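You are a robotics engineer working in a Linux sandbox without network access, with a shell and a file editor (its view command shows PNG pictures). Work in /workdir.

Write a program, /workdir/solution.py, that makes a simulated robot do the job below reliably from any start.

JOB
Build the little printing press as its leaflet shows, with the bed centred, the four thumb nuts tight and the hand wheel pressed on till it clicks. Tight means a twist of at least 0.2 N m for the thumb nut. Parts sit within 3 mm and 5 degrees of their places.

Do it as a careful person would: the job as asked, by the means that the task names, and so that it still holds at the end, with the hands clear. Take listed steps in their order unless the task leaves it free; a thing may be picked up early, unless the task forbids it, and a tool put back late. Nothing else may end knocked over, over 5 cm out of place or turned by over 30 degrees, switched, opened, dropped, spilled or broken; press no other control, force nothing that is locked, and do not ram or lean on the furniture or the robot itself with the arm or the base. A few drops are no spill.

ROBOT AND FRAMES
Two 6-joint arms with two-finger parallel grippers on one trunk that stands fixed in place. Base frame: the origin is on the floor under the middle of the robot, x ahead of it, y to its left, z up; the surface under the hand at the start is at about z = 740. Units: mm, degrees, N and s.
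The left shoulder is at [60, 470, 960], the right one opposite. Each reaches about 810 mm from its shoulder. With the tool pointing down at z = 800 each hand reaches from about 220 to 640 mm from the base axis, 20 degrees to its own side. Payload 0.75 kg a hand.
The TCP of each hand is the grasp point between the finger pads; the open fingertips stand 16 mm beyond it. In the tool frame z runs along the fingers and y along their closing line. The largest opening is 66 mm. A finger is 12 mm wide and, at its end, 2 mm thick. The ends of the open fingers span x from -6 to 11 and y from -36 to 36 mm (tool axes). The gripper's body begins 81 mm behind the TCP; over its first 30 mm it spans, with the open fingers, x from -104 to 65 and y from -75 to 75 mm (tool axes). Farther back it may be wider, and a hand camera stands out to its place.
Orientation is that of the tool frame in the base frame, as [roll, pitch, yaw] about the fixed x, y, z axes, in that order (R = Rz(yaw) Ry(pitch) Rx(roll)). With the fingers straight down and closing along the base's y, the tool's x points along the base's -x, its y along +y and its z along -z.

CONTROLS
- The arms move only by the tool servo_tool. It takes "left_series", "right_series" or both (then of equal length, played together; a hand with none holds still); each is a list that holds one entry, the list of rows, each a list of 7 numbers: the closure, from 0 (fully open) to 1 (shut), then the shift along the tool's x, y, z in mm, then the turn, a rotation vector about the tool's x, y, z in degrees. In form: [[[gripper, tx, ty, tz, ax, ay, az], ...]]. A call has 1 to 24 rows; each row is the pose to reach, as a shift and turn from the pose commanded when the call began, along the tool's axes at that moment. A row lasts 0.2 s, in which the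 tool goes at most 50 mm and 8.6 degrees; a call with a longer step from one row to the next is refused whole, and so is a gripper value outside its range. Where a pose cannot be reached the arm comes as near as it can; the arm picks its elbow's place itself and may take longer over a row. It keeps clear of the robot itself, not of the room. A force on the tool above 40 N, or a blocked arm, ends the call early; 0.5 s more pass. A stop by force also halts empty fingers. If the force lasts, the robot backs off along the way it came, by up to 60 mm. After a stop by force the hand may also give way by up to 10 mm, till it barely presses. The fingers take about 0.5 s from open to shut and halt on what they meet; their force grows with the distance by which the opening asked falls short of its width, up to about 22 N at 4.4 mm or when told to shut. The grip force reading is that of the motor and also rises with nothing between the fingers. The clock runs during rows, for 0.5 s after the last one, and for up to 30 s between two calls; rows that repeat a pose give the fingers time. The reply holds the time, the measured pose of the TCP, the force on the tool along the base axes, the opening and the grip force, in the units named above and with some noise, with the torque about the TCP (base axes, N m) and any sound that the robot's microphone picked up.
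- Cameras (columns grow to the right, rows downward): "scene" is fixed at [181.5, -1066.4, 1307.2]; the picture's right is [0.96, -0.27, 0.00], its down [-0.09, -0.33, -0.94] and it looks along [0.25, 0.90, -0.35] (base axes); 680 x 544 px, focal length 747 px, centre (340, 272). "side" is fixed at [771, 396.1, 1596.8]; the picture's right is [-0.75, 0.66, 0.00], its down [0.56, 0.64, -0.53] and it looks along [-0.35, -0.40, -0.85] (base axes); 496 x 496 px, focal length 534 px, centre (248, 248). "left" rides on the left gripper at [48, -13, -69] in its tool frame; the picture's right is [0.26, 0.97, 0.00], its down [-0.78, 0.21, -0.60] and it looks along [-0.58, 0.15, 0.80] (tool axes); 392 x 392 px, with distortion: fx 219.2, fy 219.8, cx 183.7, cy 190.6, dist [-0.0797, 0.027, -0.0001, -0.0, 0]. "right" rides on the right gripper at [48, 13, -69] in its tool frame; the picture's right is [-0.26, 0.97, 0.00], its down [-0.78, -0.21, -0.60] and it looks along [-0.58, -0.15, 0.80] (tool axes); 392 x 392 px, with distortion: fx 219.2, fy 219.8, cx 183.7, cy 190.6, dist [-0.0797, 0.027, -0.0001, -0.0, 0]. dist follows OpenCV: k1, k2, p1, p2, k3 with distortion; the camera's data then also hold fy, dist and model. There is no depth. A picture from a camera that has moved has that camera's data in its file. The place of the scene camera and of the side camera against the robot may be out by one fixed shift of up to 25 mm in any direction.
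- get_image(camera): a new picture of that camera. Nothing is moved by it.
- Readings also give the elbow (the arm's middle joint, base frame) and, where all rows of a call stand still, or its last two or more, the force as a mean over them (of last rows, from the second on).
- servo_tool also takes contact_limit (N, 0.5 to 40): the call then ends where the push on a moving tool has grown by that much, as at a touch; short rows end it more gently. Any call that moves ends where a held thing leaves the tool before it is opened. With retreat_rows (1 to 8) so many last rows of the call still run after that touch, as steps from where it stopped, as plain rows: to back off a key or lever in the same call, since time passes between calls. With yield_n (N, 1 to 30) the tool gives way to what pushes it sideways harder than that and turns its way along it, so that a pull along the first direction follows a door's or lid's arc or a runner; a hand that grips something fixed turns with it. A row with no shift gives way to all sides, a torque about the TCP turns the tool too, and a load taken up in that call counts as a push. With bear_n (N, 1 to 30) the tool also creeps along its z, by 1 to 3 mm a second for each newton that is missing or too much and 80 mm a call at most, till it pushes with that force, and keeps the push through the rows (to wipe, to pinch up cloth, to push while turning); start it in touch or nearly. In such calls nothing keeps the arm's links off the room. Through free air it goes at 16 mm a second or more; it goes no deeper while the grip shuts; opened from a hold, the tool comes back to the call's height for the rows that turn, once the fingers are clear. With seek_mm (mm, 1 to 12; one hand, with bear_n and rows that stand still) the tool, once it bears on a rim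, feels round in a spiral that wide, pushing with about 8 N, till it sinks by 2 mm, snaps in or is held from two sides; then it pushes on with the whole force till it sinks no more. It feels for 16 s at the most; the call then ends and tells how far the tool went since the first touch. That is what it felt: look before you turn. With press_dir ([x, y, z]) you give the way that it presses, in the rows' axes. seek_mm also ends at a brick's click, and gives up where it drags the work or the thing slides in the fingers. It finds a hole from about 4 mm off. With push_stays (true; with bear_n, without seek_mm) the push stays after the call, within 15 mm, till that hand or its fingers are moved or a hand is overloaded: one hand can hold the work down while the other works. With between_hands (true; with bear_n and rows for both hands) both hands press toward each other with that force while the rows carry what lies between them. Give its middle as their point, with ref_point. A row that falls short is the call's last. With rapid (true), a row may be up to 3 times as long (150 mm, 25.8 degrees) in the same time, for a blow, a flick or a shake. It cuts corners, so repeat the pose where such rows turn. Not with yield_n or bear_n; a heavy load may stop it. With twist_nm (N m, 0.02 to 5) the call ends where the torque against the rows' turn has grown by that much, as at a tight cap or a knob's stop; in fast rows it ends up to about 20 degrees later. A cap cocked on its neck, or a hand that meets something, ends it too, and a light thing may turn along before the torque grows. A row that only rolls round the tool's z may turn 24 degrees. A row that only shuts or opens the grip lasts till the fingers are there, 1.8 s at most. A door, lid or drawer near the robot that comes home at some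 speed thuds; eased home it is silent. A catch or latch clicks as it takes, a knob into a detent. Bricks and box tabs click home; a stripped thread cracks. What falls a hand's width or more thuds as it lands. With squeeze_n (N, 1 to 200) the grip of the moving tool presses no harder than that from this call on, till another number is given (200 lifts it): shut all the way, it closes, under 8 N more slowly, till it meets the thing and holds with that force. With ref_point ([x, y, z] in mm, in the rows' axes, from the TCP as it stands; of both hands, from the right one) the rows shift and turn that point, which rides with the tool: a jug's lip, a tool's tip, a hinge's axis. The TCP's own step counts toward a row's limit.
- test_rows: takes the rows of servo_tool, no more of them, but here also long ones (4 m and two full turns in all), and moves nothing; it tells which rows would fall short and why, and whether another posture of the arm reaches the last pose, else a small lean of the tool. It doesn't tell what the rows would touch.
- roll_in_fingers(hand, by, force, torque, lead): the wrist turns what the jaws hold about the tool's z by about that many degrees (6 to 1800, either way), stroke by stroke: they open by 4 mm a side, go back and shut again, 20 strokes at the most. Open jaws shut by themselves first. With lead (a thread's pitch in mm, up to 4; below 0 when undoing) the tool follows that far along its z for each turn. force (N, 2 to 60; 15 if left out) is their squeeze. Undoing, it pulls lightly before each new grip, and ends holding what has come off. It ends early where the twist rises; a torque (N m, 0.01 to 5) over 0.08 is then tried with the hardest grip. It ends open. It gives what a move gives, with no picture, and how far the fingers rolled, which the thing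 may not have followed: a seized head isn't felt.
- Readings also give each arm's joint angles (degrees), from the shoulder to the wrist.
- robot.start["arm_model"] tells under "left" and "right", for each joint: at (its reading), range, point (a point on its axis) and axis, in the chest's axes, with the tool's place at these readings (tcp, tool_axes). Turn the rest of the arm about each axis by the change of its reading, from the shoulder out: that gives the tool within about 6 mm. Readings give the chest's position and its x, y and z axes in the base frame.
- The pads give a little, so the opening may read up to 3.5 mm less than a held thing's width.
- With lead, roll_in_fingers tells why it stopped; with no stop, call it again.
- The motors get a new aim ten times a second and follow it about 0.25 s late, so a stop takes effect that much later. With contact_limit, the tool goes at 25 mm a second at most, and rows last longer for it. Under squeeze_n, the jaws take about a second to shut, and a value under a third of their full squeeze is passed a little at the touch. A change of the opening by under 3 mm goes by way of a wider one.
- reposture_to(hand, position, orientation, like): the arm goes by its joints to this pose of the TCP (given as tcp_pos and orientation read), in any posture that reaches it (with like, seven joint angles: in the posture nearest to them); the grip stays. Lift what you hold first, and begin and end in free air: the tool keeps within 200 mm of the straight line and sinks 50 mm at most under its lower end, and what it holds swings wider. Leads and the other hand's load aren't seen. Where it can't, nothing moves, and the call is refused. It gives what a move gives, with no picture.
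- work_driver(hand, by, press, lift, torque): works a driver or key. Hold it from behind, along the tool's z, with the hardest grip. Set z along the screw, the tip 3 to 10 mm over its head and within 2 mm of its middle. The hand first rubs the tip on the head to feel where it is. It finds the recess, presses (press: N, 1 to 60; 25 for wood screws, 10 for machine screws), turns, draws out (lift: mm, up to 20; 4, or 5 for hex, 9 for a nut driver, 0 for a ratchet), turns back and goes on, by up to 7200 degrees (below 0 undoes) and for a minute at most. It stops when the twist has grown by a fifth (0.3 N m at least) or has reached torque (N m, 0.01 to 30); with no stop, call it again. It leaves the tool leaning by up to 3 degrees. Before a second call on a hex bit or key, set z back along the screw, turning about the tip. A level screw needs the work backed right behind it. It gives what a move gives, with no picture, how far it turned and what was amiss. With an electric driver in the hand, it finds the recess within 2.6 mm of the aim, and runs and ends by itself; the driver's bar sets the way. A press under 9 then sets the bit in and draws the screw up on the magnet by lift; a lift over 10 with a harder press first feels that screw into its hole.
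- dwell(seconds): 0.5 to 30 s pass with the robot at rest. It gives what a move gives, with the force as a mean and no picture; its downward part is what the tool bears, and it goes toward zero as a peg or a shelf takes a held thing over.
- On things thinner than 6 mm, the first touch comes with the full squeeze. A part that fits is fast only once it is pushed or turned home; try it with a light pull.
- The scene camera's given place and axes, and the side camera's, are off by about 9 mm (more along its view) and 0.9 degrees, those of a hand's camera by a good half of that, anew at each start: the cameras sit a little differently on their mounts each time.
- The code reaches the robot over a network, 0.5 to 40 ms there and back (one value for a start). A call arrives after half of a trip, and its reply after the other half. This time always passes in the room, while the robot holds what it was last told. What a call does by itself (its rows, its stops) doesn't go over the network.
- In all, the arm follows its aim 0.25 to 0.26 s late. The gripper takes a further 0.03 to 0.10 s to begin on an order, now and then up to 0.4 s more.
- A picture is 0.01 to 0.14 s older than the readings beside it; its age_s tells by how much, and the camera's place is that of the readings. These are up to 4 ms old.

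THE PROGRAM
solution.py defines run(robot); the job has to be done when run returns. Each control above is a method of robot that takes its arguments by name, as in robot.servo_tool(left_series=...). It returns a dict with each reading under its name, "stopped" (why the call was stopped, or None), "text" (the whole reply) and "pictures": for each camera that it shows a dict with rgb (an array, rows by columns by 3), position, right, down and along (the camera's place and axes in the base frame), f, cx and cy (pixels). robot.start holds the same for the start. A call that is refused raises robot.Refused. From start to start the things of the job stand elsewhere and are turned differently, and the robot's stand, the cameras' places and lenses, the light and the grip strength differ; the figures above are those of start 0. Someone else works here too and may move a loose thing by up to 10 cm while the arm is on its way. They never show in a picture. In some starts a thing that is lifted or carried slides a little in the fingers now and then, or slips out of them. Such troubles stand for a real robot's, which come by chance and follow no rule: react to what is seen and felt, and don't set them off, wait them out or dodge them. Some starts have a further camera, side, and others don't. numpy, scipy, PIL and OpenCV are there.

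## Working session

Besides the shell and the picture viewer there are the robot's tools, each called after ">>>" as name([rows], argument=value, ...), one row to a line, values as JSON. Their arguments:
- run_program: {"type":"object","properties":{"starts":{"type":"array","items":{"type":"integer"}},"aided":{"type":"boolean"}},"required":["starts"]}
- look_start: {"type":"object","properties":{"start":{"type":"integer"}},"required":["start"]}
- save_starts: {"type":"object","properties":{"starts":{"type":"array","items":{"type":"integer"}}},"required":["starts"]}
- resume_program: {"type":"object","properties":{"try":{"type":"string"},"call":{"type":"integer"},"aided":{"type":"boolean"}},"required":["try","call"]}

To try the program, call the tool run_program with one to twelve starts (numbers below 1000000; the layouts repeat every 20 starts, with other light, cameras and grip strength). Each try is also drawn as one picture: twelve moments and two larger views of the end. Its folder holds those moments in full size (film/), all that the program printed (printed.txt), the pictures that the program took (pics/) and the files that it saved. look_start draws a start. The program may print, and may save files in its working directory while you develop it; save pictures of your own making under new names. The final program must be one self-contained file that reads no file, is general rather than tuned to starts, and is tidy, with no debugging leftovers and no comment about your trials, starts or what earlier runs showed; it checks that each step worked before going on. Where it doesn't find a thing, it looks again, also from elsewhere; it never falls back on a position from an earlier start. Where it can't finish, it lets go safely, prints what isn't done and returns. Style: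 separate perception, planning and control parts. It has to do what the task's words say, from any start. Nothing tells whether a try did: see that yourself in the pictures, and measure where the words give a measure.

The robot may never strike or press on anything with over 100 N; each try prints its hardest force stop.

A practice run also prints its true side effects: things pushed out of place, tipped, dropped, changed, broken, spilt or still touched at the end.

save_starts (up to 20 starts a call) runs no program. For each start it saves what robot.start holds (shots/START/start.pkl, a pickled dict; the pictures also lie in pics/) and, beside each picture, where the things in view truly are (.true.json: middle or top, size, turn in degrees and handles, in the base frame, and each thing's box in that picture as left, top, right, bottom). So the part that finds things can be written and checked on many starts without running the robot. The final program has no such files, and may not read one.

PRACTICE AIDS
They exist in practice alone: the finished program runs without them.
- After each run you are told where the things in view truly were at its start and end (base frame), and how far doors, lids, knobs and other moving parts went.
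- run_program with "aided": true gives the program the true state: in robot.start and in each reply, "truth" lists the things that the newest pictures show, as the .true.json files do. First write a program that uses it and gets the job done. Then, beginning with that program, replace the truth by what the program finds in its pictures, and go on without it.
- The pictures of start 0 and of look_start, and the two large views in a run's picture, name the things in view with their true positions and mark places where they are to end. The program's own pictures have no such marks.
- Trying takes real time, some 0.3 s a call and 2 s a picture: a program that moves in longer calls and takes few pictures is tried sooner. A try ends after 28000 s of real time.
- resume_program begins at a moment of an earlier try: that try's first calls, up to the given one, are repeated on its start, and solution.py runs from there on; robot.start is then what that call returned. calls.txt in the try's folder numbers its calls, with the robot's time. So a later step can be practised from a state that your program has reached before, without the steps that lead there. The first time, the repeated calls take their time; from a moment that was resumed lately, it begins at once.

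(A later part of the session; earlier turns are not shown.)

```bash
cd /workdir && wc -l src/*.py && cat mk.sh && cat src/f_job.py
```

```text
   465 src/a_core.py
   681 src/b_vision.py
   232 src/c_plan.py
   192 src/d_arm.py
   401 src/e_hand.py
   343 src/f_job.py
    79 src/y_rec.py
  2393 total
#!/bin/sh
# usage: mk.sh [dev tail]; without one, builds the final program (note(...) lines are dropped)
cd /workdir
cat src/[a-x]_*.py > lib.py
if [ -n "$1" ]; then cat lib.py src/y_rec.py "$@" > solution.py; else grep -v '^ *note(' lib.py > solution.py; fi
python3 -m py_compile solution.py


# ======================================================================================================
# The job
# ======================================================================================================

ATTEMPTS = 10
BENCH = pose((312, 10, TABLE), rot(Z * -108))       # where both hands reach all of the base from above


# A part's place on the base. It comes in along the z axis of way and first touches at the height entry above its
# place; drop is how much higher than that the hand arrives.
Seat = collections.namedtuple("Seat", "kind hand local entry drop way")


def seat(kind, hand, place, yaw, entry, way=AXES):
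    drop = max(STUD_TOP + STANDING[kind] - place[2] - entry * way[2, 2], 0) + 12
    return Seat(kind, hand, pose(place, rot(Z * yaw)), entry, drop, way)


def on_studs(kind, floor, ys=(0,)):
    return [seat(kind, hand, (-SIDE[hand] * STUD_X, y, floor + STANDING[kind]), 0, STUD_TOP - floor)
            for hand in HANDS for y in ys]


LEAFLET = [
    *on_studs("saddle", PLATE),
    seat("black roller", "right", (0, 0, 39), 90, 8),
    seat("rest", "left", (0, REST_Y, PLATE + 23), 90, 10), seat("rest", "right", (0, -REST_Y, PLATE + 23), 90, 10),
    *on_studs("spacer", 39),
    seat("bed", "left", (0, 0.7, 60.6), 0, 6),
    seat("silver roller", "right", (0, 0, 83.6), -90, 6),
    *on_studs("clamp", 84),
    *on_studs("nut", 106, (STUD_Y, -STUD_Y)),
    seat("wheel", "right", (AXLE_COLLAR + HUB_FACE, 0, 83.6), -90, AXLE_END - AXLE_COLLAR, rot(Y * 90)),
]


SHORT = {"saddle": 4, "nut": 10, "wheel": 5}        # how far short of its seat a part's slide ends
# How well a seat fixes a part, along the part's own axes.
LEEWAY = {"black roller": (0.4, 1, 0.4), "silver roller": (0.4, 1, 0.4), "bed": (1, 1.2, 0.4), "nut": (0.4, 0.4, 2),
          "wheel": (0.4, 1.5, 0.4)}


class Builder(Worker):
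    """Follows the leaflet."""

    def __init__(self, robot):
        super().__init__(robot)
        self.mounted = {}       # the part that sits at each step's seat

    def way_to_bench(self, count=12):
        start = self.scene.frame(self.base)
        turn = wrapped(heading(BENCH[:3, 0]) - heading(start[:3, 0]))
        return [pose(start[:3, 3] + share * (BENCH - start)[:3, 3], rot(Z * turn * share) @ start[:3, :3])
                for share in np.linspace(0, 1, count + 1)]

    def clear_way(self, mover, way):
        """Moves aside the loose parts that stand where the mover will pass; way() gives its frames."""
        for _ in range(12):
            self.find_strays()
            things = self.planner.in_the_way(way(), mover.shape, 18, self.base, mover)
            if not things:
                return
            thing = max(things, key=lambda t: STANDING[t.kind])
            twins = sorted(self.scene.find(thing.kind), key=lambda t: -self.scene.frame(t)[1, 3])
            hand = HANDS[twins.index(thing) >= len(twins) / 2]
            avoid = [apply(frame, mover.shape.skeleton * 1.25)[::4, :2] for frame in way()]
            if not self.shift(thing, (hand, other(hand)), (270, SIDE[hand] * 230), avoid):
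                self.make_room(thing, avoid)
        raise Trouble(f"the way for the {mover} does not get clear")

    def stud_grip(self, hand, frame):
        stud = apply(frame, (-SIDE[hand] * STUD_X, -STUD_Y, 62 if len(self.mounted) < 6 else 114))
        axes = downward(heading(stud - self.scene.linkages[hand].shoulder) - SIDE[hand] * 38, 38)
        return pose(stud - axes @ (2, 0, 8), axes)

    def draw_base(self):
        """Draws the base to the bench with both hands, each holding a near stud."""
        self.require("base")
        scene, base = self.scene, self.base
        self.clear_way(base, self.way_to_bench)
        for hand in HANDS:
            arm = self.arms[hand]
            arm.closure = 0.4
            self.travel(hand, shifted(self.stud_grip(hand, scene.frame(base)), Z * 105), alone=hand == "left")
            self.look(hand)
            arm.line(self.stud_grip(hand, scene.frame(base)), 15)
            arm.settle(self.stud_grip(hand, scene.frame(base)), (2, 2, 3, 3, 3, 3), tries=2)
            arm.grip(0, squeeze_n=200)
            note("stud", arm.linkage.width)
        passed = []
        for _ in range(6):
            passed.append(base.local)
            way = self.way_to_bench(40)
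            distance = np.linalg.norm(way[-1][:3, 3] - way[0][:3, 3])
            if distance < 25:
                break
            way = way[1:][:int(40 * 110 / distance)]
            way = way[::-1][::int(200 / distance) + 1][::-1]
            stopped = self.rig.play({arm: arm.lead(arm.through([self.stud_grip(hand, frame) for frame in way]))
                                     for hand, arm in self.arms.items()})
            left, right = (apply(self.arms[hand].tool, (2, 0, 8)) for hand in HANDS)
            axes = rot(Z * heading(right - left))
            base.local = pose((*((left + right) / 2 + axes[:, 1] * STUD_Y)[:2], TABLE), axes)
            note("drag", stopped, way[-1][:3, 3], heading(way[-1][:3, 0]), base.local[:3, 3], heading(axes[:, 0]), left, right, [a.linkage.width for a in self.arms.values()])
        self.rig.play({arm: [arm.angles] for arm in self.arms.values()})
        scene.put(base, None, base.local, spreads(6, 6, 0.2, 0.2, 0.2, 4))
        for hand in HANDS:
            self.arms[hand].grip(30)
            self.rise(hand, 110)
            self.look(hand)
            self.park(hand)
        for thing in self.planner.in_the_way(passed + [base.local], base.shape, 15, base):
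            self.miss(thing)
        self.find_strays()

    def find_strays(self):
        for kind in ORDER:
            if self.scene.strayed(kind):
                self.search(kind)

    def draw_bed(self, hand, bed):
        """Draws the bed toward the shoulder under two fingertips, as it is too flat for a leaning grasp."""
        arm, scene = self.arms[hand], self.scene

        def way():
            outward = (scene.frame(bed)[:3, 3] - arm.linkage.shoulder) * (1, 1, 0)
            return [shifted(scene.frame(bed), unit(outward) * length)
                    for length in np.linspace(0, min(535 - np.linalg.norm(outward), -40), 7)]

        def touch(frame, height):
            outward = (scene.frame(bed)[:3, 3] - arm.linkage.shoulder)[:2]
            axes = downward(heading(outward), np.degrees(np.arcsin(np.clip((np.linalg.norm(outward) - 570) / 200, 0, 0.7))))
            return pose(frame[:3, 3] + Z * (STANDING["bed"] + height + 5 * abs(axes[2, 0])) - axes @ TIP, axes)

        self.clear_way(bed, way)
        arm.closure = 0.0
        self.travel(hand, touch(scene.frame(bed), 60))
        self.look(hand)
        arm.closure = 0.55
        arm.line(touch(scene.frame(bed), 8))
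        arm.line(touch(scene.frame(bed), -5), 3, free=False)
        start = arm.tool[:3, 3]
        note("press bed", apply(arm.tool, TIP), self.rig.reply[hand + "_force"])
        arm.follow(arm.through([touch(frame, -5) for frame in way()[1:]]), free=False)
        note("drawn bed", apply(arm.tool, TIP), self.rig.reply[hand + "_force"])
        scene.put(bed, None, shifted(bed.local, (arm.tool[:3, 3] - start) * (1, 1, 0)), spreads(5, 5, 0.2, 0.2, 0.2, 5))
        self.rise(hand, 70)
        arm.grip(OPENING)
        self.look(hand)

    def require(self, kind):
        """The things of a kind that are yet to be mounted; they are looked for if need be."""
        self.search(kind)
        things = [thing for thing in self.scene.find(kind) if not thing.lost and thing.holder is None]
        if not things:
            raise Missing(f"a {kind} is not to be found")
        return things

    def goal(self, seat):
        return self.scene.frame(self.base) @ shifted(seat.local, Z * SHORT.get(seat.kind, 0))

    def choose(self, seat):
        """A part for the seat and the hand to take it. One that has tipped over or is out of reach is dealt with first."""
        scene = self.scene
        for _ in range(6):
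            things = self.require(seat.kind)
            thing = max(things, key=lambda t: 1e3 * self.on_base(t) + SIDE[seat.hand] * scene.frame(t)[1, 3])
            place = scene.frame(thing)[:3, 3]
            hands = nearest_hands(place)
            for hand in dict.fromkeys((seat.hand, hands[0])):
                if self.planner.transfer(hand, thing, [self.goal(seat)], True):
                    return hand, thing
            if seat.kind == "bed" and np.linalg.norm((place - scene.linkages[hands[0]].shoulder)[:2]) > 540:
                self.draw_bed(hands[0], thing)
            elif not self.shift(thing, dict.fromkeys((seat.hand, *hands)), (350, SIDE[seat.hand] * 220)):
                self.make_room(thing)
        raise Trouble(f"no hand gets a grasp on the {seat.kind}")

    def on_base(self, thing):
        return np.abs((inverse(self.scene.frame(self.base)) @ self.scene.frame(thing))[:2, 3]).max() < 90

    def make_room(self, thing, avoid=()):
        """Moves away a loose part that stands too near for the fingers to get at a thing."""
        frame = self.scene.frame(thing)
        keep_out = [frame[:3, 3] + cuboid((-80, -80, 0), (80, 80, 1)).corners, *avoid]
        for margin in (10, 25, 50):
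            for neighbour in self.planner.in_the_way([frame], thing.shape, margin, self.base, thing):
                hands = nearest_hands(frame[:3, 3])
                if self.shift(neighbour, hands, (300, SIDE[hands[0]] * 260), keep_out):
                    return
        self.miss(thing)
        raise Trouble(f"the fingers cannot get at the {thing}")

    def sits(self, thing, seat):
        """Whether a part is at its seat; a nut or the wheel may stand short of it."""
        astray, short = self.astray(thing, seat), {"nut": 14, "wheel": 8}.get(seat.kind, 0)
        astray[2] -= astray[2].clip(0, short)
        upright = seat.kind in ROUND or (self.scene.frame(thing) @ symmetries(seat.kind))[:, 2, 2].max() > np.cos(4.6 * RAD)
        return upright and np.linalg.norm(astray[:3]) < (2.4 if seat.kind in UNGUIDED else 5)

    def leave(self, hand, thing, seat):
        """Lets go of a part at its seat and checks that it sits there, in doubt from a second place."""
        level = self.astray(thing, seat)[2].clip(-3, 12) if seat.kind in ("nut", "wheel") else 0
        settled = shifted(seat.local, seat.way[:, 2] * level), spreads(*LEEWAY.get(seat.kind, (0.4,) * 3), 0.3, 0.3, 0.3)
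        self.release(hand, thing, self.base, *settled)
        self.scene.loosen(self.base, spreads(1, 1, 0, 0, 0, 0.7))
        for lookout in itertools.chain([None], self.planner.lookouts(hand, self.scene.frame(thing)[:3, 3])):
            if lookout is not None:
                self.scene.put(thing, self.base, *settled)
                self.peer(hand, lookout)
            self.look(hand, {thing: spreads(2, 2, 2, 1, 1, 2)})
            note("seated", thing, self.astray(thing, seat), thing.fit and np.array(thing.fit[3:6]) * 100, self.rig.reply["clock"])
            if thing.fit and self.sits(thing, seat):
                if seat.kind in BLOCKS and np.abs(self.astray(thing, seat)).max() > 1.2:
                    self.scene.put(thing, self.base, *settled)
                return
            if thing.fit and lookout is not None:
                break
        self.scene.hand_over(thing, None)
        raise Trouble(f"the {thing} does not sit at its place")

    def grip_for(self, hand, thing, seat, grip):
        """Grips a part for its seat; returns the seat, turned to suit the way that the part is held."""
        goal = self.goal(seat)
        return seat._replace(local=seat.local @ inverse(goal) @ grip(hand, thing, [goal], True))

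    def fit_part(self, step):
        """Fetches a step's part and puts it in its seat."""
        seat = LEAFLET[step]
        hand, thing = self.choose(seat)
        turned = self.grip_for(hand, thing, seat, self.pick)
        self.rig.snapped = False
        self.insert(hand, thing, turned, SHORT.get(seat.kind, 0))
        self.mounted[step] = thing
        try:
            if seat.kind == "wheel":
                self.press_on(hand, thing, turned)
        finally:
            self.leave(hand, thing, seat)

    def secure(self, wheel, seat):
        """Takes the wheel anew as long as it has not clicked, or holds the roller off its middle."""
        for _ in range(3):
            if self.rig.snapped and abs(self.astray(wheel, seat)[2]) < 2:
                return
            turned = self.grip_for(seat.hand, wheel, seat, self.take)
            try:
                self.press_on(seat.hand, wheel, turned)
            finally:
                self.leave(seat.hand, wheel, seat)
        if not self.rig.snapped:
            raise Trouble("the wheel does not click home")

    def mount(self, step):
        """Does a step of the leaflet, or what a failed try has left of it."""
        seat = LEAFLET[step]
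        self.require("base")
        if not self.planner.reaches(seat.hand, seat.kind, shifted(self.goal(seat), Z * seat.entry * seat.way[2, 2])):
            self.draw_base()
        if step in self.mounted and self.mounted[step].holder is None:
            del self.mounted[step]
        if step not in self.mounted:
            for thing in self.require(seat.kind):
                if seat.kind in ("nut", "wheel") and self.sits(thing, seat):
                    self.scene.hand_over(thing, self.base)
                    self.mounted[step] = thing
        if step not in self.mounted:
            self.fit_part(step)
        if seat.kind == "nut":
            self.screw_down(seat.hand, self.mounted[step], seat)
        if seat.kind == "wheel":
            self.secure(self.mounted[step], seat)

    def put_away(self, hand, thing):
        """Stands a held part on a free place, in any way that the grasp allows, to be looked at afresh."""
        self.rise(hand, max(905 - self.arms[hand].tool[2, 3], 10))
        obstacles, grasp = self.planner.obstacles(thing), thing.grasp._replace(tool=inverse(thing.local))
        for lie in LIES[thing.kind]:
            for frames in self.planner.free_places(hand, thing, lie, (330, SIDE[hand] * 230)):
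                frames = np.concatenate([frame @ symmetries(thing.kind) for frame in frames])
                _, i = self.planner.best_frame(hand, frames, grasp, HOLDS[thing.kind].ease, obstacles, TABLE, 60)
                if i is not None:
                    self.set_down(hand, thing, frames[i])
                    thing.lost = True
                    return
        raise Trouble(f"there is no place for the {thing}")

    def free_hands(self):
        """Empties the hands and draws them up, after a step has failed."""
        for hand, arm in self.arms.items():
            thing = self.load(hand)
            if thing:
                arm.grip(0)
                if abs(arm.linkage.width - thing.grasp.width) > 5:
                    self.lose(thing)
                else:
                    arm.held = arm.linkage.width
                    self.put_away(hand, thing)
            if not self.parked[hand]:
                arm.grip(min(max(arm.linkage.width + 12, 30), OPENING))
                self.rise(hand, np.clip(900 - arm.tool[2, 3], 5, 50))

    def persist(self, step, *arguments):
        """Tries a step again and again, putting right what each failure has left."""
        misses = 0
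        self.planner.failures.clear()
        for attempt in range(ATTEMPTS):
            try:
                if attempt:
                    self.free_hands()
                    self.find_strays()
                return step(*arguments)
            except SETBACKS as trouble:
                note("TROUBLE", trouble, self.rig.reply["clock"], "" if isinstance(trouble, Trouble) else __import__("traceback").format_exc())
                misses += isinstance(trouble, Missing)
                self.planner.berth += 6 * self.rig.hemmed
                self.planner.failures[self.manner] += 1
                self.rig.hemmed, self.manner = False, None
                if attempt == ATTEMPTS - 1 or misses > 1:
                    raise

    def withdraw(self):
        self.free_hands()
        for hand in HANDS:
            self.park(hand)


def run(robot):
    builder, step = Builder(robot), 0
    try:
        builder.persist(builder.survey)
        builder.persist(builder.draw_base)
        for step in range(len(LEAFLET)):
            builder.persist(builder.mount, step)
        print("The press is built.")
    except SETBACKS as trouble:
        print(f"Stopped, because {trouble}. Not done: " + ", ".join(seat.kind for seat in LEAFLET[step:]) + ".")
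    try:
        builder.persist(builder.withdraw)
    except SETBACKS as trouble:
        print(f"The hands could not be cleared: {trouble}.")
```

```bash
cd /workdir && cat src/a_core.py
```

```text
"""Builds the little printing press with two arms and their hand cameras.

The file has four parts: geometry and the kit's drawings, perception (a filter that fits the drawings to
the pictures and calibrates the arms as it goes), planning (reach, clearance, free places) and control
(moves, grasps and the leaflet's steps). Lengths are in mm, angles in degrees, poses are 4 x 4 matrices.
"""
import collections
import functools
import itertools
import re

import cv2
import numpy as np
from scipy.spatial import ConvexHull
from scipy.spatial.transform import Rotation

HANDS = ("left", "right")
TABLE = 740.0
RAD = np.pi / 180
AXES = np.eye(3)
X, Y, Z = AXES


class Trouble(Exception):
    """A step did not work out."""


class Missing(Trouble):
    """A part is nowhere to be seen."""


SETBACKS = (Trouble, ValueError, IndexError, cv2.error)     # a reckoning that breaks down counts as a failed try too


# ======================================================================================================
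# Geometry
# ======================================================================================================

def rot(vector):
    return cv2.Rodrigues(np.asarray(vector, float) * RAD)[0]


def rotvec(matrix):
    return Rotation.from_matrix(matrix[:3, :3]).as_rotvec(degrees=True)


def pose(position=(0, 0, 0), axes=AXES):
    result = np.eye(4)
    result[:3, :3], result[:3, 3] = axes, position
    return result


def inverse(frame):
    return pose(-frame[:3, :3].T @ frame[:3, 3], frame[:3, :3].T)


def apply(frame, points):
    return np.asarray(points, float) @ frame[:3, :3].T + frame[:3, 3]


def nudged(frame, step):
    """The frame shifted and turned by a six-vector along its own axes."""
    return frame @ pose(step[:3], rot(step[3:]))


def offset(start, end):
    """The six-vector that nudges start onto end."""
    between = inverse(start) @ end
    return np.r_[between[:3, 3], rotvec(between)]


def shifted(frame, shift):
    return pose(frame[:3, 3] + shift, frame[:3, :3])


def carried(inner):
    """Maps a small nudge of a frame to the nudge of a frame that rides in it at the pose inner."""
    back = inner[:3, :3].T
    result = np.zeros((6, 6))
    result[:3, :3] = result[3:, 3:] = back
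    result[:3, 3:] = back @ np.cross(AXES, inner[:3, 3]).T * RAD
    return result


def unit(vectors):
    return vectors / (np.linalg.norm(vectors, axis=-1, keepdims=True) + 1e-12)


def heading(vector):
    return np.degrees(np.arctan2(vector[1], vector[0]))


def wrapped(angle, period=360):
    return (angle + period / 2) % period - period / 2


def read_pose(reply, hand):
    axes = Rotation.from_euler("xyz", reply[hand + "_orientation"], degrees=True).as_matrix()
    return pose(reply[hand + "_tcp_pos"], axes)


def downward(yaw=0.0, pitch=0.0, roll=0.0):
    """Tool axes with the fingers down; pitch swings their tips forward, away from the camera."""
    return rot(Z * yaw) @ rot(X * roll) @ rot(Y * -pitch) @ np.diag([-1.0, 1, -1])


class Solid:
    """A convex body, kept as its corners and its face planes."""

    def __init__(self, corners):
        self.corners = np.array(corners, float)
        self.planes = np.unique(ConvexHull(self.corners).equations.round(6), axis=0)

    def distance(self, points):
        return (points @ self.planes[:, :3].T + self.planes[:, 3]).max(-1)

    def blocks(self, eye, points, margin):
        """Whether the body, grown by margin, stands between the eye and each point."""
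        height = self.planes[:, :3] @ eye + self.planes[:, 3] - margin
        slope = (points - eye) @ self.planes[:, :3].T
        slope[np.abs(slope) < 1e-9] = 1e-9
        reach = -height / slope
        return np.where(slope < 0, reach, 0).max(1).clip(0) < np.where(slope > 0, reach, 1).min(1).clip(None, 1)


class Body:
    """Several solids, for quick clearance checks."""

    def __init__(self, solids):
        self.corners, self.planes = np.vstack([s.corners for s in solids]), np.vstack([s.planes for s in solids])
        self.firsts = np.cumsum([0] + [len(solid.planes) for solid in solids[:-1]])

    def distance(self, points):
        return np.maximum.reduceat(self.planes[:, :3] @ points.T + self.planes[:, 3:], self.firsts).min()


def cuboid(low, high):
    return Solid(list(itertools.product(*zip(low, high))))


PALE = ("white", "cream")       # colours that show on top faces only: in shade they look like the table


class Shape:
    """A drawing of a thing: its solids, its sharp edges and its round sides, sampled every few mm."""

    def __init__(self, colour, step=2.5):
        self.colour, self.step, self.solids = colour, step, []
        self.spin = 0.0                    # how far lobes may be turned about y without that being of any account
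        self.telltale = None               # picks the points by which its two sides are told apart, if they look alike
        self.edges = np.zeros((0, 13))     # point, tangent, the two faces' normals, trust
        self.sides = np.zeros((0, 8))      # point on the axis, axis, radius, trust

    def line(self, start, end, face, other, trust=1.0):
        start, end = np.array(start, float), np.array(end, float)
        length = np.linalg.norm(end - start)
        along = (end - start) / length
        margin = min(1.5, length / 2)
        rows = [[*(start + s * along), *along, *face, *other, trust]
                for s in np.linspace(margin, length - margin, max(1, int(length / self.step)))]
        self.edges = np.vstack([self.edges, rows])

    def groove(self, level, half_width, radius):
        """A half-round groove along x in the top or bottom face."""
        normal, angles = np.sign(level) * Z, np.linspace(0, np.pi, 10)[:, None]
        for side in (-1, 1):
            self.line((-half_width, side * radius, level), (half_width, side * radius, level), normal, normal, 0.8)
            arc = (side * half_width, 0, level) + radius * (np.cos(angles) * Y - np.sin(angles) * normal)
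            for start, end in zip(arc[:-1], arc[1:]):
                self.line(start, end, side * X, side * X)

    def box(self, low, high, without=None):
        middle, half, first = np.add(low, high) / 2, np.subtract(high, low) / 2, len(self.edges)
        for i, a, b in itertools.product(range(3), (-1, 1), (-1, 1)):
            along, face, other = AXES[i], a * AXES[i - 1], b * AXES[i - 2]
            centre = middle + (face + other) * half
            self.line(centre - along * half, centre + along * half, face, other)
        if without:
            self.edges = self.edges[[i < first or not without(*e[:3]) for i, e in enumerate(self.edges)]]
        self.solids.append(cuboid(low, high))
        return self

    def ring(self, centre, axis, radius, face, rim, trust=1.0):
        """A circle on a face: the rim of a cylinder, or the mouth of a hole."""
        count = max(14, int(8 * radius / self.step))
        spokes = self.spokes(axis, count)
        normal = np.tile(face * AXES[axis], (count, 1))
        self.edges = np.vstack([self.edges, np.c_[centre + radius * spokes, np.cross(AXES[axis], spokes), normal,
                                                  spokes if rim else normal, np.full(count, trust)]])
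        return self

    def cylinder(self, centre, axis, radius, low, high, trust=1.0, rims=(1, 1)):
        centre, along = np.array(centre, float), AXES[axis]
        for share, level, face in zip(rims, (low, high), (-1, 1)):
            if share:
                self.ring(centre + level * along, axis, radius, face, True, trust * share)
        levels = np.linspace(low + 1.5, high - 1.5, max(1, int((high - low) / self.step)))
        self.sides = np.vstack([self.sides, [[*(centre + s * along), *along, radius, trust] for s in levels]])
        self.solids.append(Solid([centre + s * along + radius * u for s in (low, high) for u in self.spokes(axis, 16)]))
        return self

    @staticmethod
    def spokes(axis, count):
        angles = np.linspace(0, 2 * np.pi, count, endpoint=False)[:, None]
        return np.cos(angles) * AXES[axis - 2] + np.sin(angles) * AXES[axis - 1]

    def body(self):
        return Body(self.solids)

    def skeleton(self):
        """Points spread over the surface, for clearance checks."""
        rounds = [self.sides[::2, :3] + self.sides[::2, 6:7] * np.cross(self.sides[::2, 3:6], s * u)
                  for u in AXES for s in (-1, 1)]
        return np.vstack([self.edges[::2, :3], *(solid.corners for solid in self.solids), *rounds])

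    def outline(self, frame, up):
        """Rows of point, tangent, outward direction, trust and whether the colour may end there. The shape's frame
        and the way up are given in the axes of the camera that sees it."""
        e, eye, up = self.edges, inverse(frame)[:3, 3], up @ frame[:3, :3]
        view = unit(eye - e[:, :3])
        first, second = (e[:, 6:9] * view).sum(1), (e[:, 9:12] * view).sum(1)
        silhouette = np.minimum(first, second) < 0.025
        brim = (np.abs((e[:, 6:9] - e[:, 9:12]) @ up) > 0.9) & (self.colour in PALE)
        outward = e[:, 6:9] + e[:, 9:12]
        trust = e[:, 12] * np.where(outward @ up < -0.9, 0.4, 1)
        outward -= np.outer(outward @ up * (brim & ~silhouette), up)
        rows = [np.c_[e[:, :6], outward, trust, silhouette | brim][np.maximum(first, second) > 0.025]]
        centre, axis, radius = self.sides[:, :3], self.sides[:, 3:6], self.sides[:, 6:7]
        view = eye - centre
        view -= axis * (view * axis).sum(1, keepdims=True)
        lean = np.minimum(radius / (np.linalg.norm(view, axis=1, keepdims=True) + 1e-9), 0.99)
        for sign in (-1, 1):
            normal = lean * unit(view) + sign * np.sqrt(1 - lean ** 2) * np.cross(axis, unit(view))
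            rows.append(np.c_[centre + radius * normal, axis, normal, self.sides[:, 7], np.ones(len(centre))])
        return np.vstack(rows)


# ======================================================================================================
# The kit, as drawn in its leaflet, and the gripper
# ======================================================================================================

PLATE, THREAD_END, STUD_TOP, STUD_X, STUD_Y, REST_Y = 15.0, 105.0, 122.0, 60.0, 28.0, 58.0
STUDS = [(sx * STUD_X, sy * STUD_Y) for sx in (-1, 1) for sy in (-1, 1)]
AXLE_END, AXLE_COLLAR, HUB_FACE = 112.0, 98.0, 12.0


def draw_block(colour, height, grooves):
    top = height / 2
    shape = Shape(colour).box((-9.9, -39.9, -top), (9.9, 39.9, top), lambda x, y, z: abs(y) < 7.5 and np.sign(z) in grooves)
    for y, face in itertools.product((-STUD_Y, STUD_Y), (-1, 1)):
        shape.ring((0, y, face * top), 2, 4.4, face, False, 1.5 if colour == "black" else 2.5)
    for face in grooves:
        shape.groove(face * top, 9.9, 5.6)
    if len(grooves) == 1:
        shape.telltale = lambda x, y, z: np.abs(y) < 7.6
    return shape


def draw_rest():
    shape = Shape("grey").box((-9.9, -35.9, -23), (9.9, 35.9, 17), lambda x, y, z: z > 15 and abs(y) > 30)
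    for side, (low, high) in ((-1, (-35.9, -32)), (1, (32, 35.9))):
        shape.box((-9.9, low, 17), (9.9, high, 23), lambda x, y, z: z < 17.1).ring((0, side * 20, -23), 2, 3.3, -1, False)
    return shape


def draw_nut():
    shape = Shape("yellow").cylinder((0, 0, 0), 2, 13.25, -4.6, 6.1).cylinder((0, 0, 0), 2, 8, -7.5, -4.6, 1, (1, 0))
    shape.telltale = lambda x, y, z: (z < -4.7) & (np.hypot(x, y) > 6)
    return shape.ring((0, 0, 6.5), 2, 3.9, 1, False).ring((0, 0, -7.5), 2, 4.4, -1, False)


def draw_base():
    shape = Shape("green", 4).box((-80, -80, 3), (80, 80, PLATE - 1.6))
    for x, y in STUDS:
        shape.cylinder((x, y, 0), 2, 3.95, PLATE, STUD_TOP - 1, 0.3, (0, 0))
    return shape


def draw_roller(colour, trust, long_end):
    shape = Shape(colour).cylinder((0, 0, 0), 1, 15.9, -29.8, 29.8, trust)
    shape.cylinder((0, 0, 0), 1, 9, -46.3, 46.3, 0.2).cylinder((0, 0, 0), 1, 5, -70.5, 70.5, 0.15, (1, not long_end))
    if long_end:
        shape.cylinder((0, 0, 0), 1, 6, 73, AXLE_COLLAR, 0.15)
        shape.cylinder((0, 0, 0), 1, 4.5, AXLE_COLLAR, AXLE_END - 0.5, 0.15, (0, 1))
        shape.telltale = lambda x, y, z: y > 74
    return shape


def draw_wheel():
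    shape = Shape("yellow").cylinder((0, 0, 0), 1, 27.1, -6, 6, 0.4, (0, 0))
    rim = Shape.spokes(1, 96) * (27 + np.cos(np.arange(96) * np.pi / 4))[:, None]
    for face, (start, end) in itertools.product((-Y, Y), zip(rim, np.roll(rim, -1, 0))):
        shape.line(start + 6 * face, end + 6 * face, face, unit(np.cross(end - start, Y)), 0.6)
    shape.spin, shape.telltale = 9.0, lambda x, y, z: y < -6.1
    return shape.cylinder((0, 0, 0), 1, 10, -HUB_FACE, -6, 1, (1, 0)).ring((0, -HUB_FACE, 0), 1, 4.5, -1, False)


# Every loose part has its origin in its middle, z up and y along its length or axle.
SHAPES = {
    "base": draw_base(),
    "saddle": draw_block("black", 24, (1,)),
    "spacer": draw_block("white", 45, (-1, 1)),
    "clamp": draw_block("red", 22, (-1,)),
    "rest": draw_rest(),
    "bed": Shape("cream", 3).box((-29, -80, -5.6), (29, 80, 5.6)),
    "nut": draw_nut(),
    "black roller": draw_roller("black", 1, False),
    "silver roller": draw_roller("steel", 0.5, True),
    "wheel": draw_wheel(),
}
COUNTS = {"base": 1, "saddle": 2, "spacer": 2, "clamp": 2, "rest": 2, "bed": 1, "nut": 4,
          "black roller": 1, "silver roller": 1, "wheel": 1}
STANDING = {"base": 0, "saddle": 12, "spacer": 22.5, "clamp": 11, "rest": 23, "bed": 5.6, "nut": 7,
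            "black roller": 21.3, "silver roller": 21.3, "wheel": 33}
ROUND = ("black roller", "silver roller", "wheel")      # these start on stands
BLOCKS = ("saddle", "spacer", "clamp", "rest")

# The ways in which a part can lie on the table, as turns from upright; half a turn about z covers all of each.
ON_END, TURNED = X * 90, Z * 180
LIES = {kind: [] for kind in SHAPES} | dict.fromkeys(BLOCKS, [Y * 90, Y * -90, Y * 180, ON_END, -ON_END])
LIES |= {"spacer": [Y * 90, ON_END], "nut": [Y * 180, ON_END, -ON_END], "wheel": [TURNED, ON_END, -ON_END],
         "silver roller": [TURNED]}
LIES = {kind: [AXES] + [rot(turn) for turn in turns] for kind, turns in LIES.items()}


def resting_height(kind, axes):
    """The height of a part's middle when it lies on the table with these axes."""
    if axes[2, 2] > 0.9 and kind not in ROUND:
        return STANDING[kind]
    return 0.1 - (SHAPES[kind].body.corners @ axes[2]).min()


def off_table(kind, frame):
    """How far a part is above its nearest way of lying on the table, and the turn that would lay it so."""
    lie = max(LIES[kind], key=lambda axes: axes[2] @ frame[2, :3])
    return frame[2, 3] - TABLE - resting_height(kind, lie), np.cross(frame[:3, :3] @ lie[2], Z) / RAD


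@functools.cache
def symmetries(kind):
    """The turns that leave a kind of part as it is."""
    spins = range(0, 360, 15) if kind == "nut" else (0,) if kind in ("silver roller", "wheel") else (0, 180)
    rolls = range(0, 360, 6) if kind in ROUND else (0, 180) if kind == "spacer" else (0,)
    return np.array([pose(axes=rot(Z * spin) @ rot(Y * roll)) for spin in spins for roll in rolls])


def alike(kind, frame, rival):
    """Whether two frames put a part's outline in much the same place."""
    between = inverse(frame) @ rival @ symmetries(kind)
    cosines = between[:, range(3), range(3)]
    return np.linalg.norm(between[0, :3, 3]) < 14 and (np.abs(cosines) if SHAPES[kind].telltale else cosines).min(1).max() > 0.92


TIP = np.array([3.0, 0.0, 16.0])        # middle of the fingertips' ends, in the tool frame
OPENING = 66.0


@functools.lru_cache(64)
def finger_solids(width):
    blade = [(x, y, z) for z, xs, ys in ((16, (-1.9, 8), (0, 1.8)), (-25, (-16.7, 16.2), (4.1, 19.7)),
                                         (-48, (-25, 21), (6.4, 25))) for x in xs for y in ys]
    knuckle = [(x, y, z) for z, xs in ((-40, (-23, 19)), (-52, (-28, 29)), (-64, (-28, 29)), (-85, (-24, 26)))
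               for x in xs for y in (6, 25)]
    return [Solid((np.array(piece) + width / 2 * Y) * (1, side, 1)) for piece in (blade, knuckle) for side in (-1, 1)]


def finger_outline(width):
    """Points on the fingers' silhouettes, their tangents, and directions that lead off the finger."""
    lines = (((7.97, 1.74, 16), (16.2, 19.7, -25), (1, 0, 0), np.linspace(0.08, 0.95, 14)),
             ((7.97, 0, 16), (-1.9, 0, 16), (0, -1, 1), np.linspace(0.25, 0.75, 5)),
             ((-1.9, 0, 16), (-23.84, 6.09, -45), (-0.2, -1, 0), np.linspace(0.08, 0.95, 20)))
    rows = np.array([[*(np.add(a, s * np.subtract(b, a)) + width / 2 * Y), *unit(np.subtract(b, a)), *out, 1, 1]
                     for a, b, out, shares in lines for s in shares])
    return np.vstack([rows, rows * np.r_[np.tile((1, -1, 1), 3), 1, 1]])


class Linkage:
    """An arm's kinematics, with the errors by which the true arm differs from its readings."""

    JOINTS = [0, 1, 3, 4, 5, 6]
    OFFSETS, SAG, SHOULDER, LENGTHS, PLAY, MOUNT = (slice(0, 6), slice(6, 9), slice(9, 15), slice(15, 17),
                                                    slice(17, 23), slice(23, 29))
    SPREAD = np.array([0.7, 0.7, 0.7, 1.5, 2.5, 2.5, 0.3, 0.3, 0.3, 3, 3, 3, 0.2, 0.2, 0, 1, 1,
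                       0.04, 0.04, 0.05, 0.08, 0.08, 0.08, 5, 5, 5, 0.35, 0.35, 0.35])
    SIZE = len(SPREAD)

    def __init__(self, start, hand):
        model = start["arm_model"][hand]
        chest = pose(start["chest position"], np.array(start["chest axes"]).T)
        self.home = np.array(model["at"])[self.JOINTS]
        self.limits = np.array(model["range"])[self.JOINTS]
        self.points = apply(chest, np.array(model["point"])[self.JOINTS])
        self.axes = unit(np.array(model["axis"])[self.JOINTS]) @ chest[:3, :3].T
        self.tool = chest @ pose(model["tcp"], Rotation.from_matrix(np.array(model["tool_axes"]).T).as_matrix())
        self.shoulder = self.points[1]
        self.wrist = apply(inverse(self.tool), self.points[4])
        self.hand, self.errors = hand, np.zeros(self.SIZE)
        self.read(start)

    def read(self, reply):
        """Takes the joint angles, refined by the tool's finer reading, and the opening from a reply."""
        self.angles = np.array(reply[self.hand + "_joint angles"])[self.JOINTS]
        self.width = reply[self.hand + "_gripper_width"]
        self.refine(read_pose(reply, self.hand))

    def refine(self, tool):
        angles = self.solve(tool, self.angles, true=False)
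        if angles is not None:
            self.angles = angles

    def links(self, angles, errors=None):
        """The tool's pose, and the joints' points and axes."""
        frame, points, axes = np.eye(4), [], []
        if errors is not None:
            frame = nudged(pose(self.shoulder), errors[self.SHOULDER]) @ pose(-self.shoulder)
        for i, (point, axis, turn) in enumerate(zip(self.points, self.axes, angles - self.home)):
            if errors is not None and i in (2, 3):
                frame = frame @ pose(unit(point - self.points[i - 1]) * errors[self.LENGTHS][i - 2])
            points.append(frame[:3, :3] @ point + frame[:3, 3])
            axes.append(frame[:3, :3] @ axis)
            turned = rot(axis * turn)
            frame = frame @ pose(point - turned @ point, turned)
        return frame @ self.tool, np.array(points), np.array(axes)

    def true_tool(self, angles, errors=None):
        errors = self.errors if errors is None else errors
        tool, points, axes = self.links(angles)
        bent = angles + errors[self.OFFSETS] + errors[self.PLAY]
        for sag, joint, arm, usual in zip(errors[self.SAG], (1, 2, 4), (500, 350, 200), (1, 1, 0)):
            lever = (points[4] + tool[:3, 3]) / 2 - points[joint]
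            bent[joint] += sag * (2 * (lever[0] * axes[joint, 1] - lever[1] * axes[joint, 0]) / arm - 2 * usual)
        return self.links(bent, errors)[0]

    def jacobian(self, angles):
        """The tool's shift and turn, in base axes, for a degree of each joint."""
        tool, points, axes = self.links(angles)
        return np.vstack([np.cross(axes, tool[:3, 3] - points).T * RAD, axes.T])

    def solve(self, target, angles, true=True):
        """The joint readings near the given ones that bring the tool to the target, or None."""
        angles = np.array(angles, float)
        for _ in range(30):
            tool = self.true_tool(angles) if true else self.links(angles)[0]
            miss = np.r_[target[:3, 3] - tool[:3, 3], rotvec(target[:3, :3] @ tool[:3, :3].T)]
            if np.abs(miss).max() < 0.003:
                return angles
            step = np.linalg.lstsq(self.jacobian(angles), miss, rcond=1e-6)[0]
            angles += step * min(1, 25 / np.abs(step).max())
            angles[2] = max(angles[2], 14)
        return None

    def stretch(self, tool):
        """How far the wrist is from the shoulder with the tool at this pose."""
        return np.linalg.norm(apply(tool, self.wrist) - self.shoulder)

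    def sensitivity(self, angles):
        """The nudge of the true tool for a unit of each error."""
        tool = self.true_tool(angles)
        result = np.zeros((6, self.SIZE))
        for i in range(self.PLAY.start):
            result[:, i] = offset(tool, self.true_tool(angles, self.errors + 0.01 * np.eye(self.SIZE)[i])) / 0.01
        result[:, self.PLAY] = result[:, self.OFFSETS]
        return result
```

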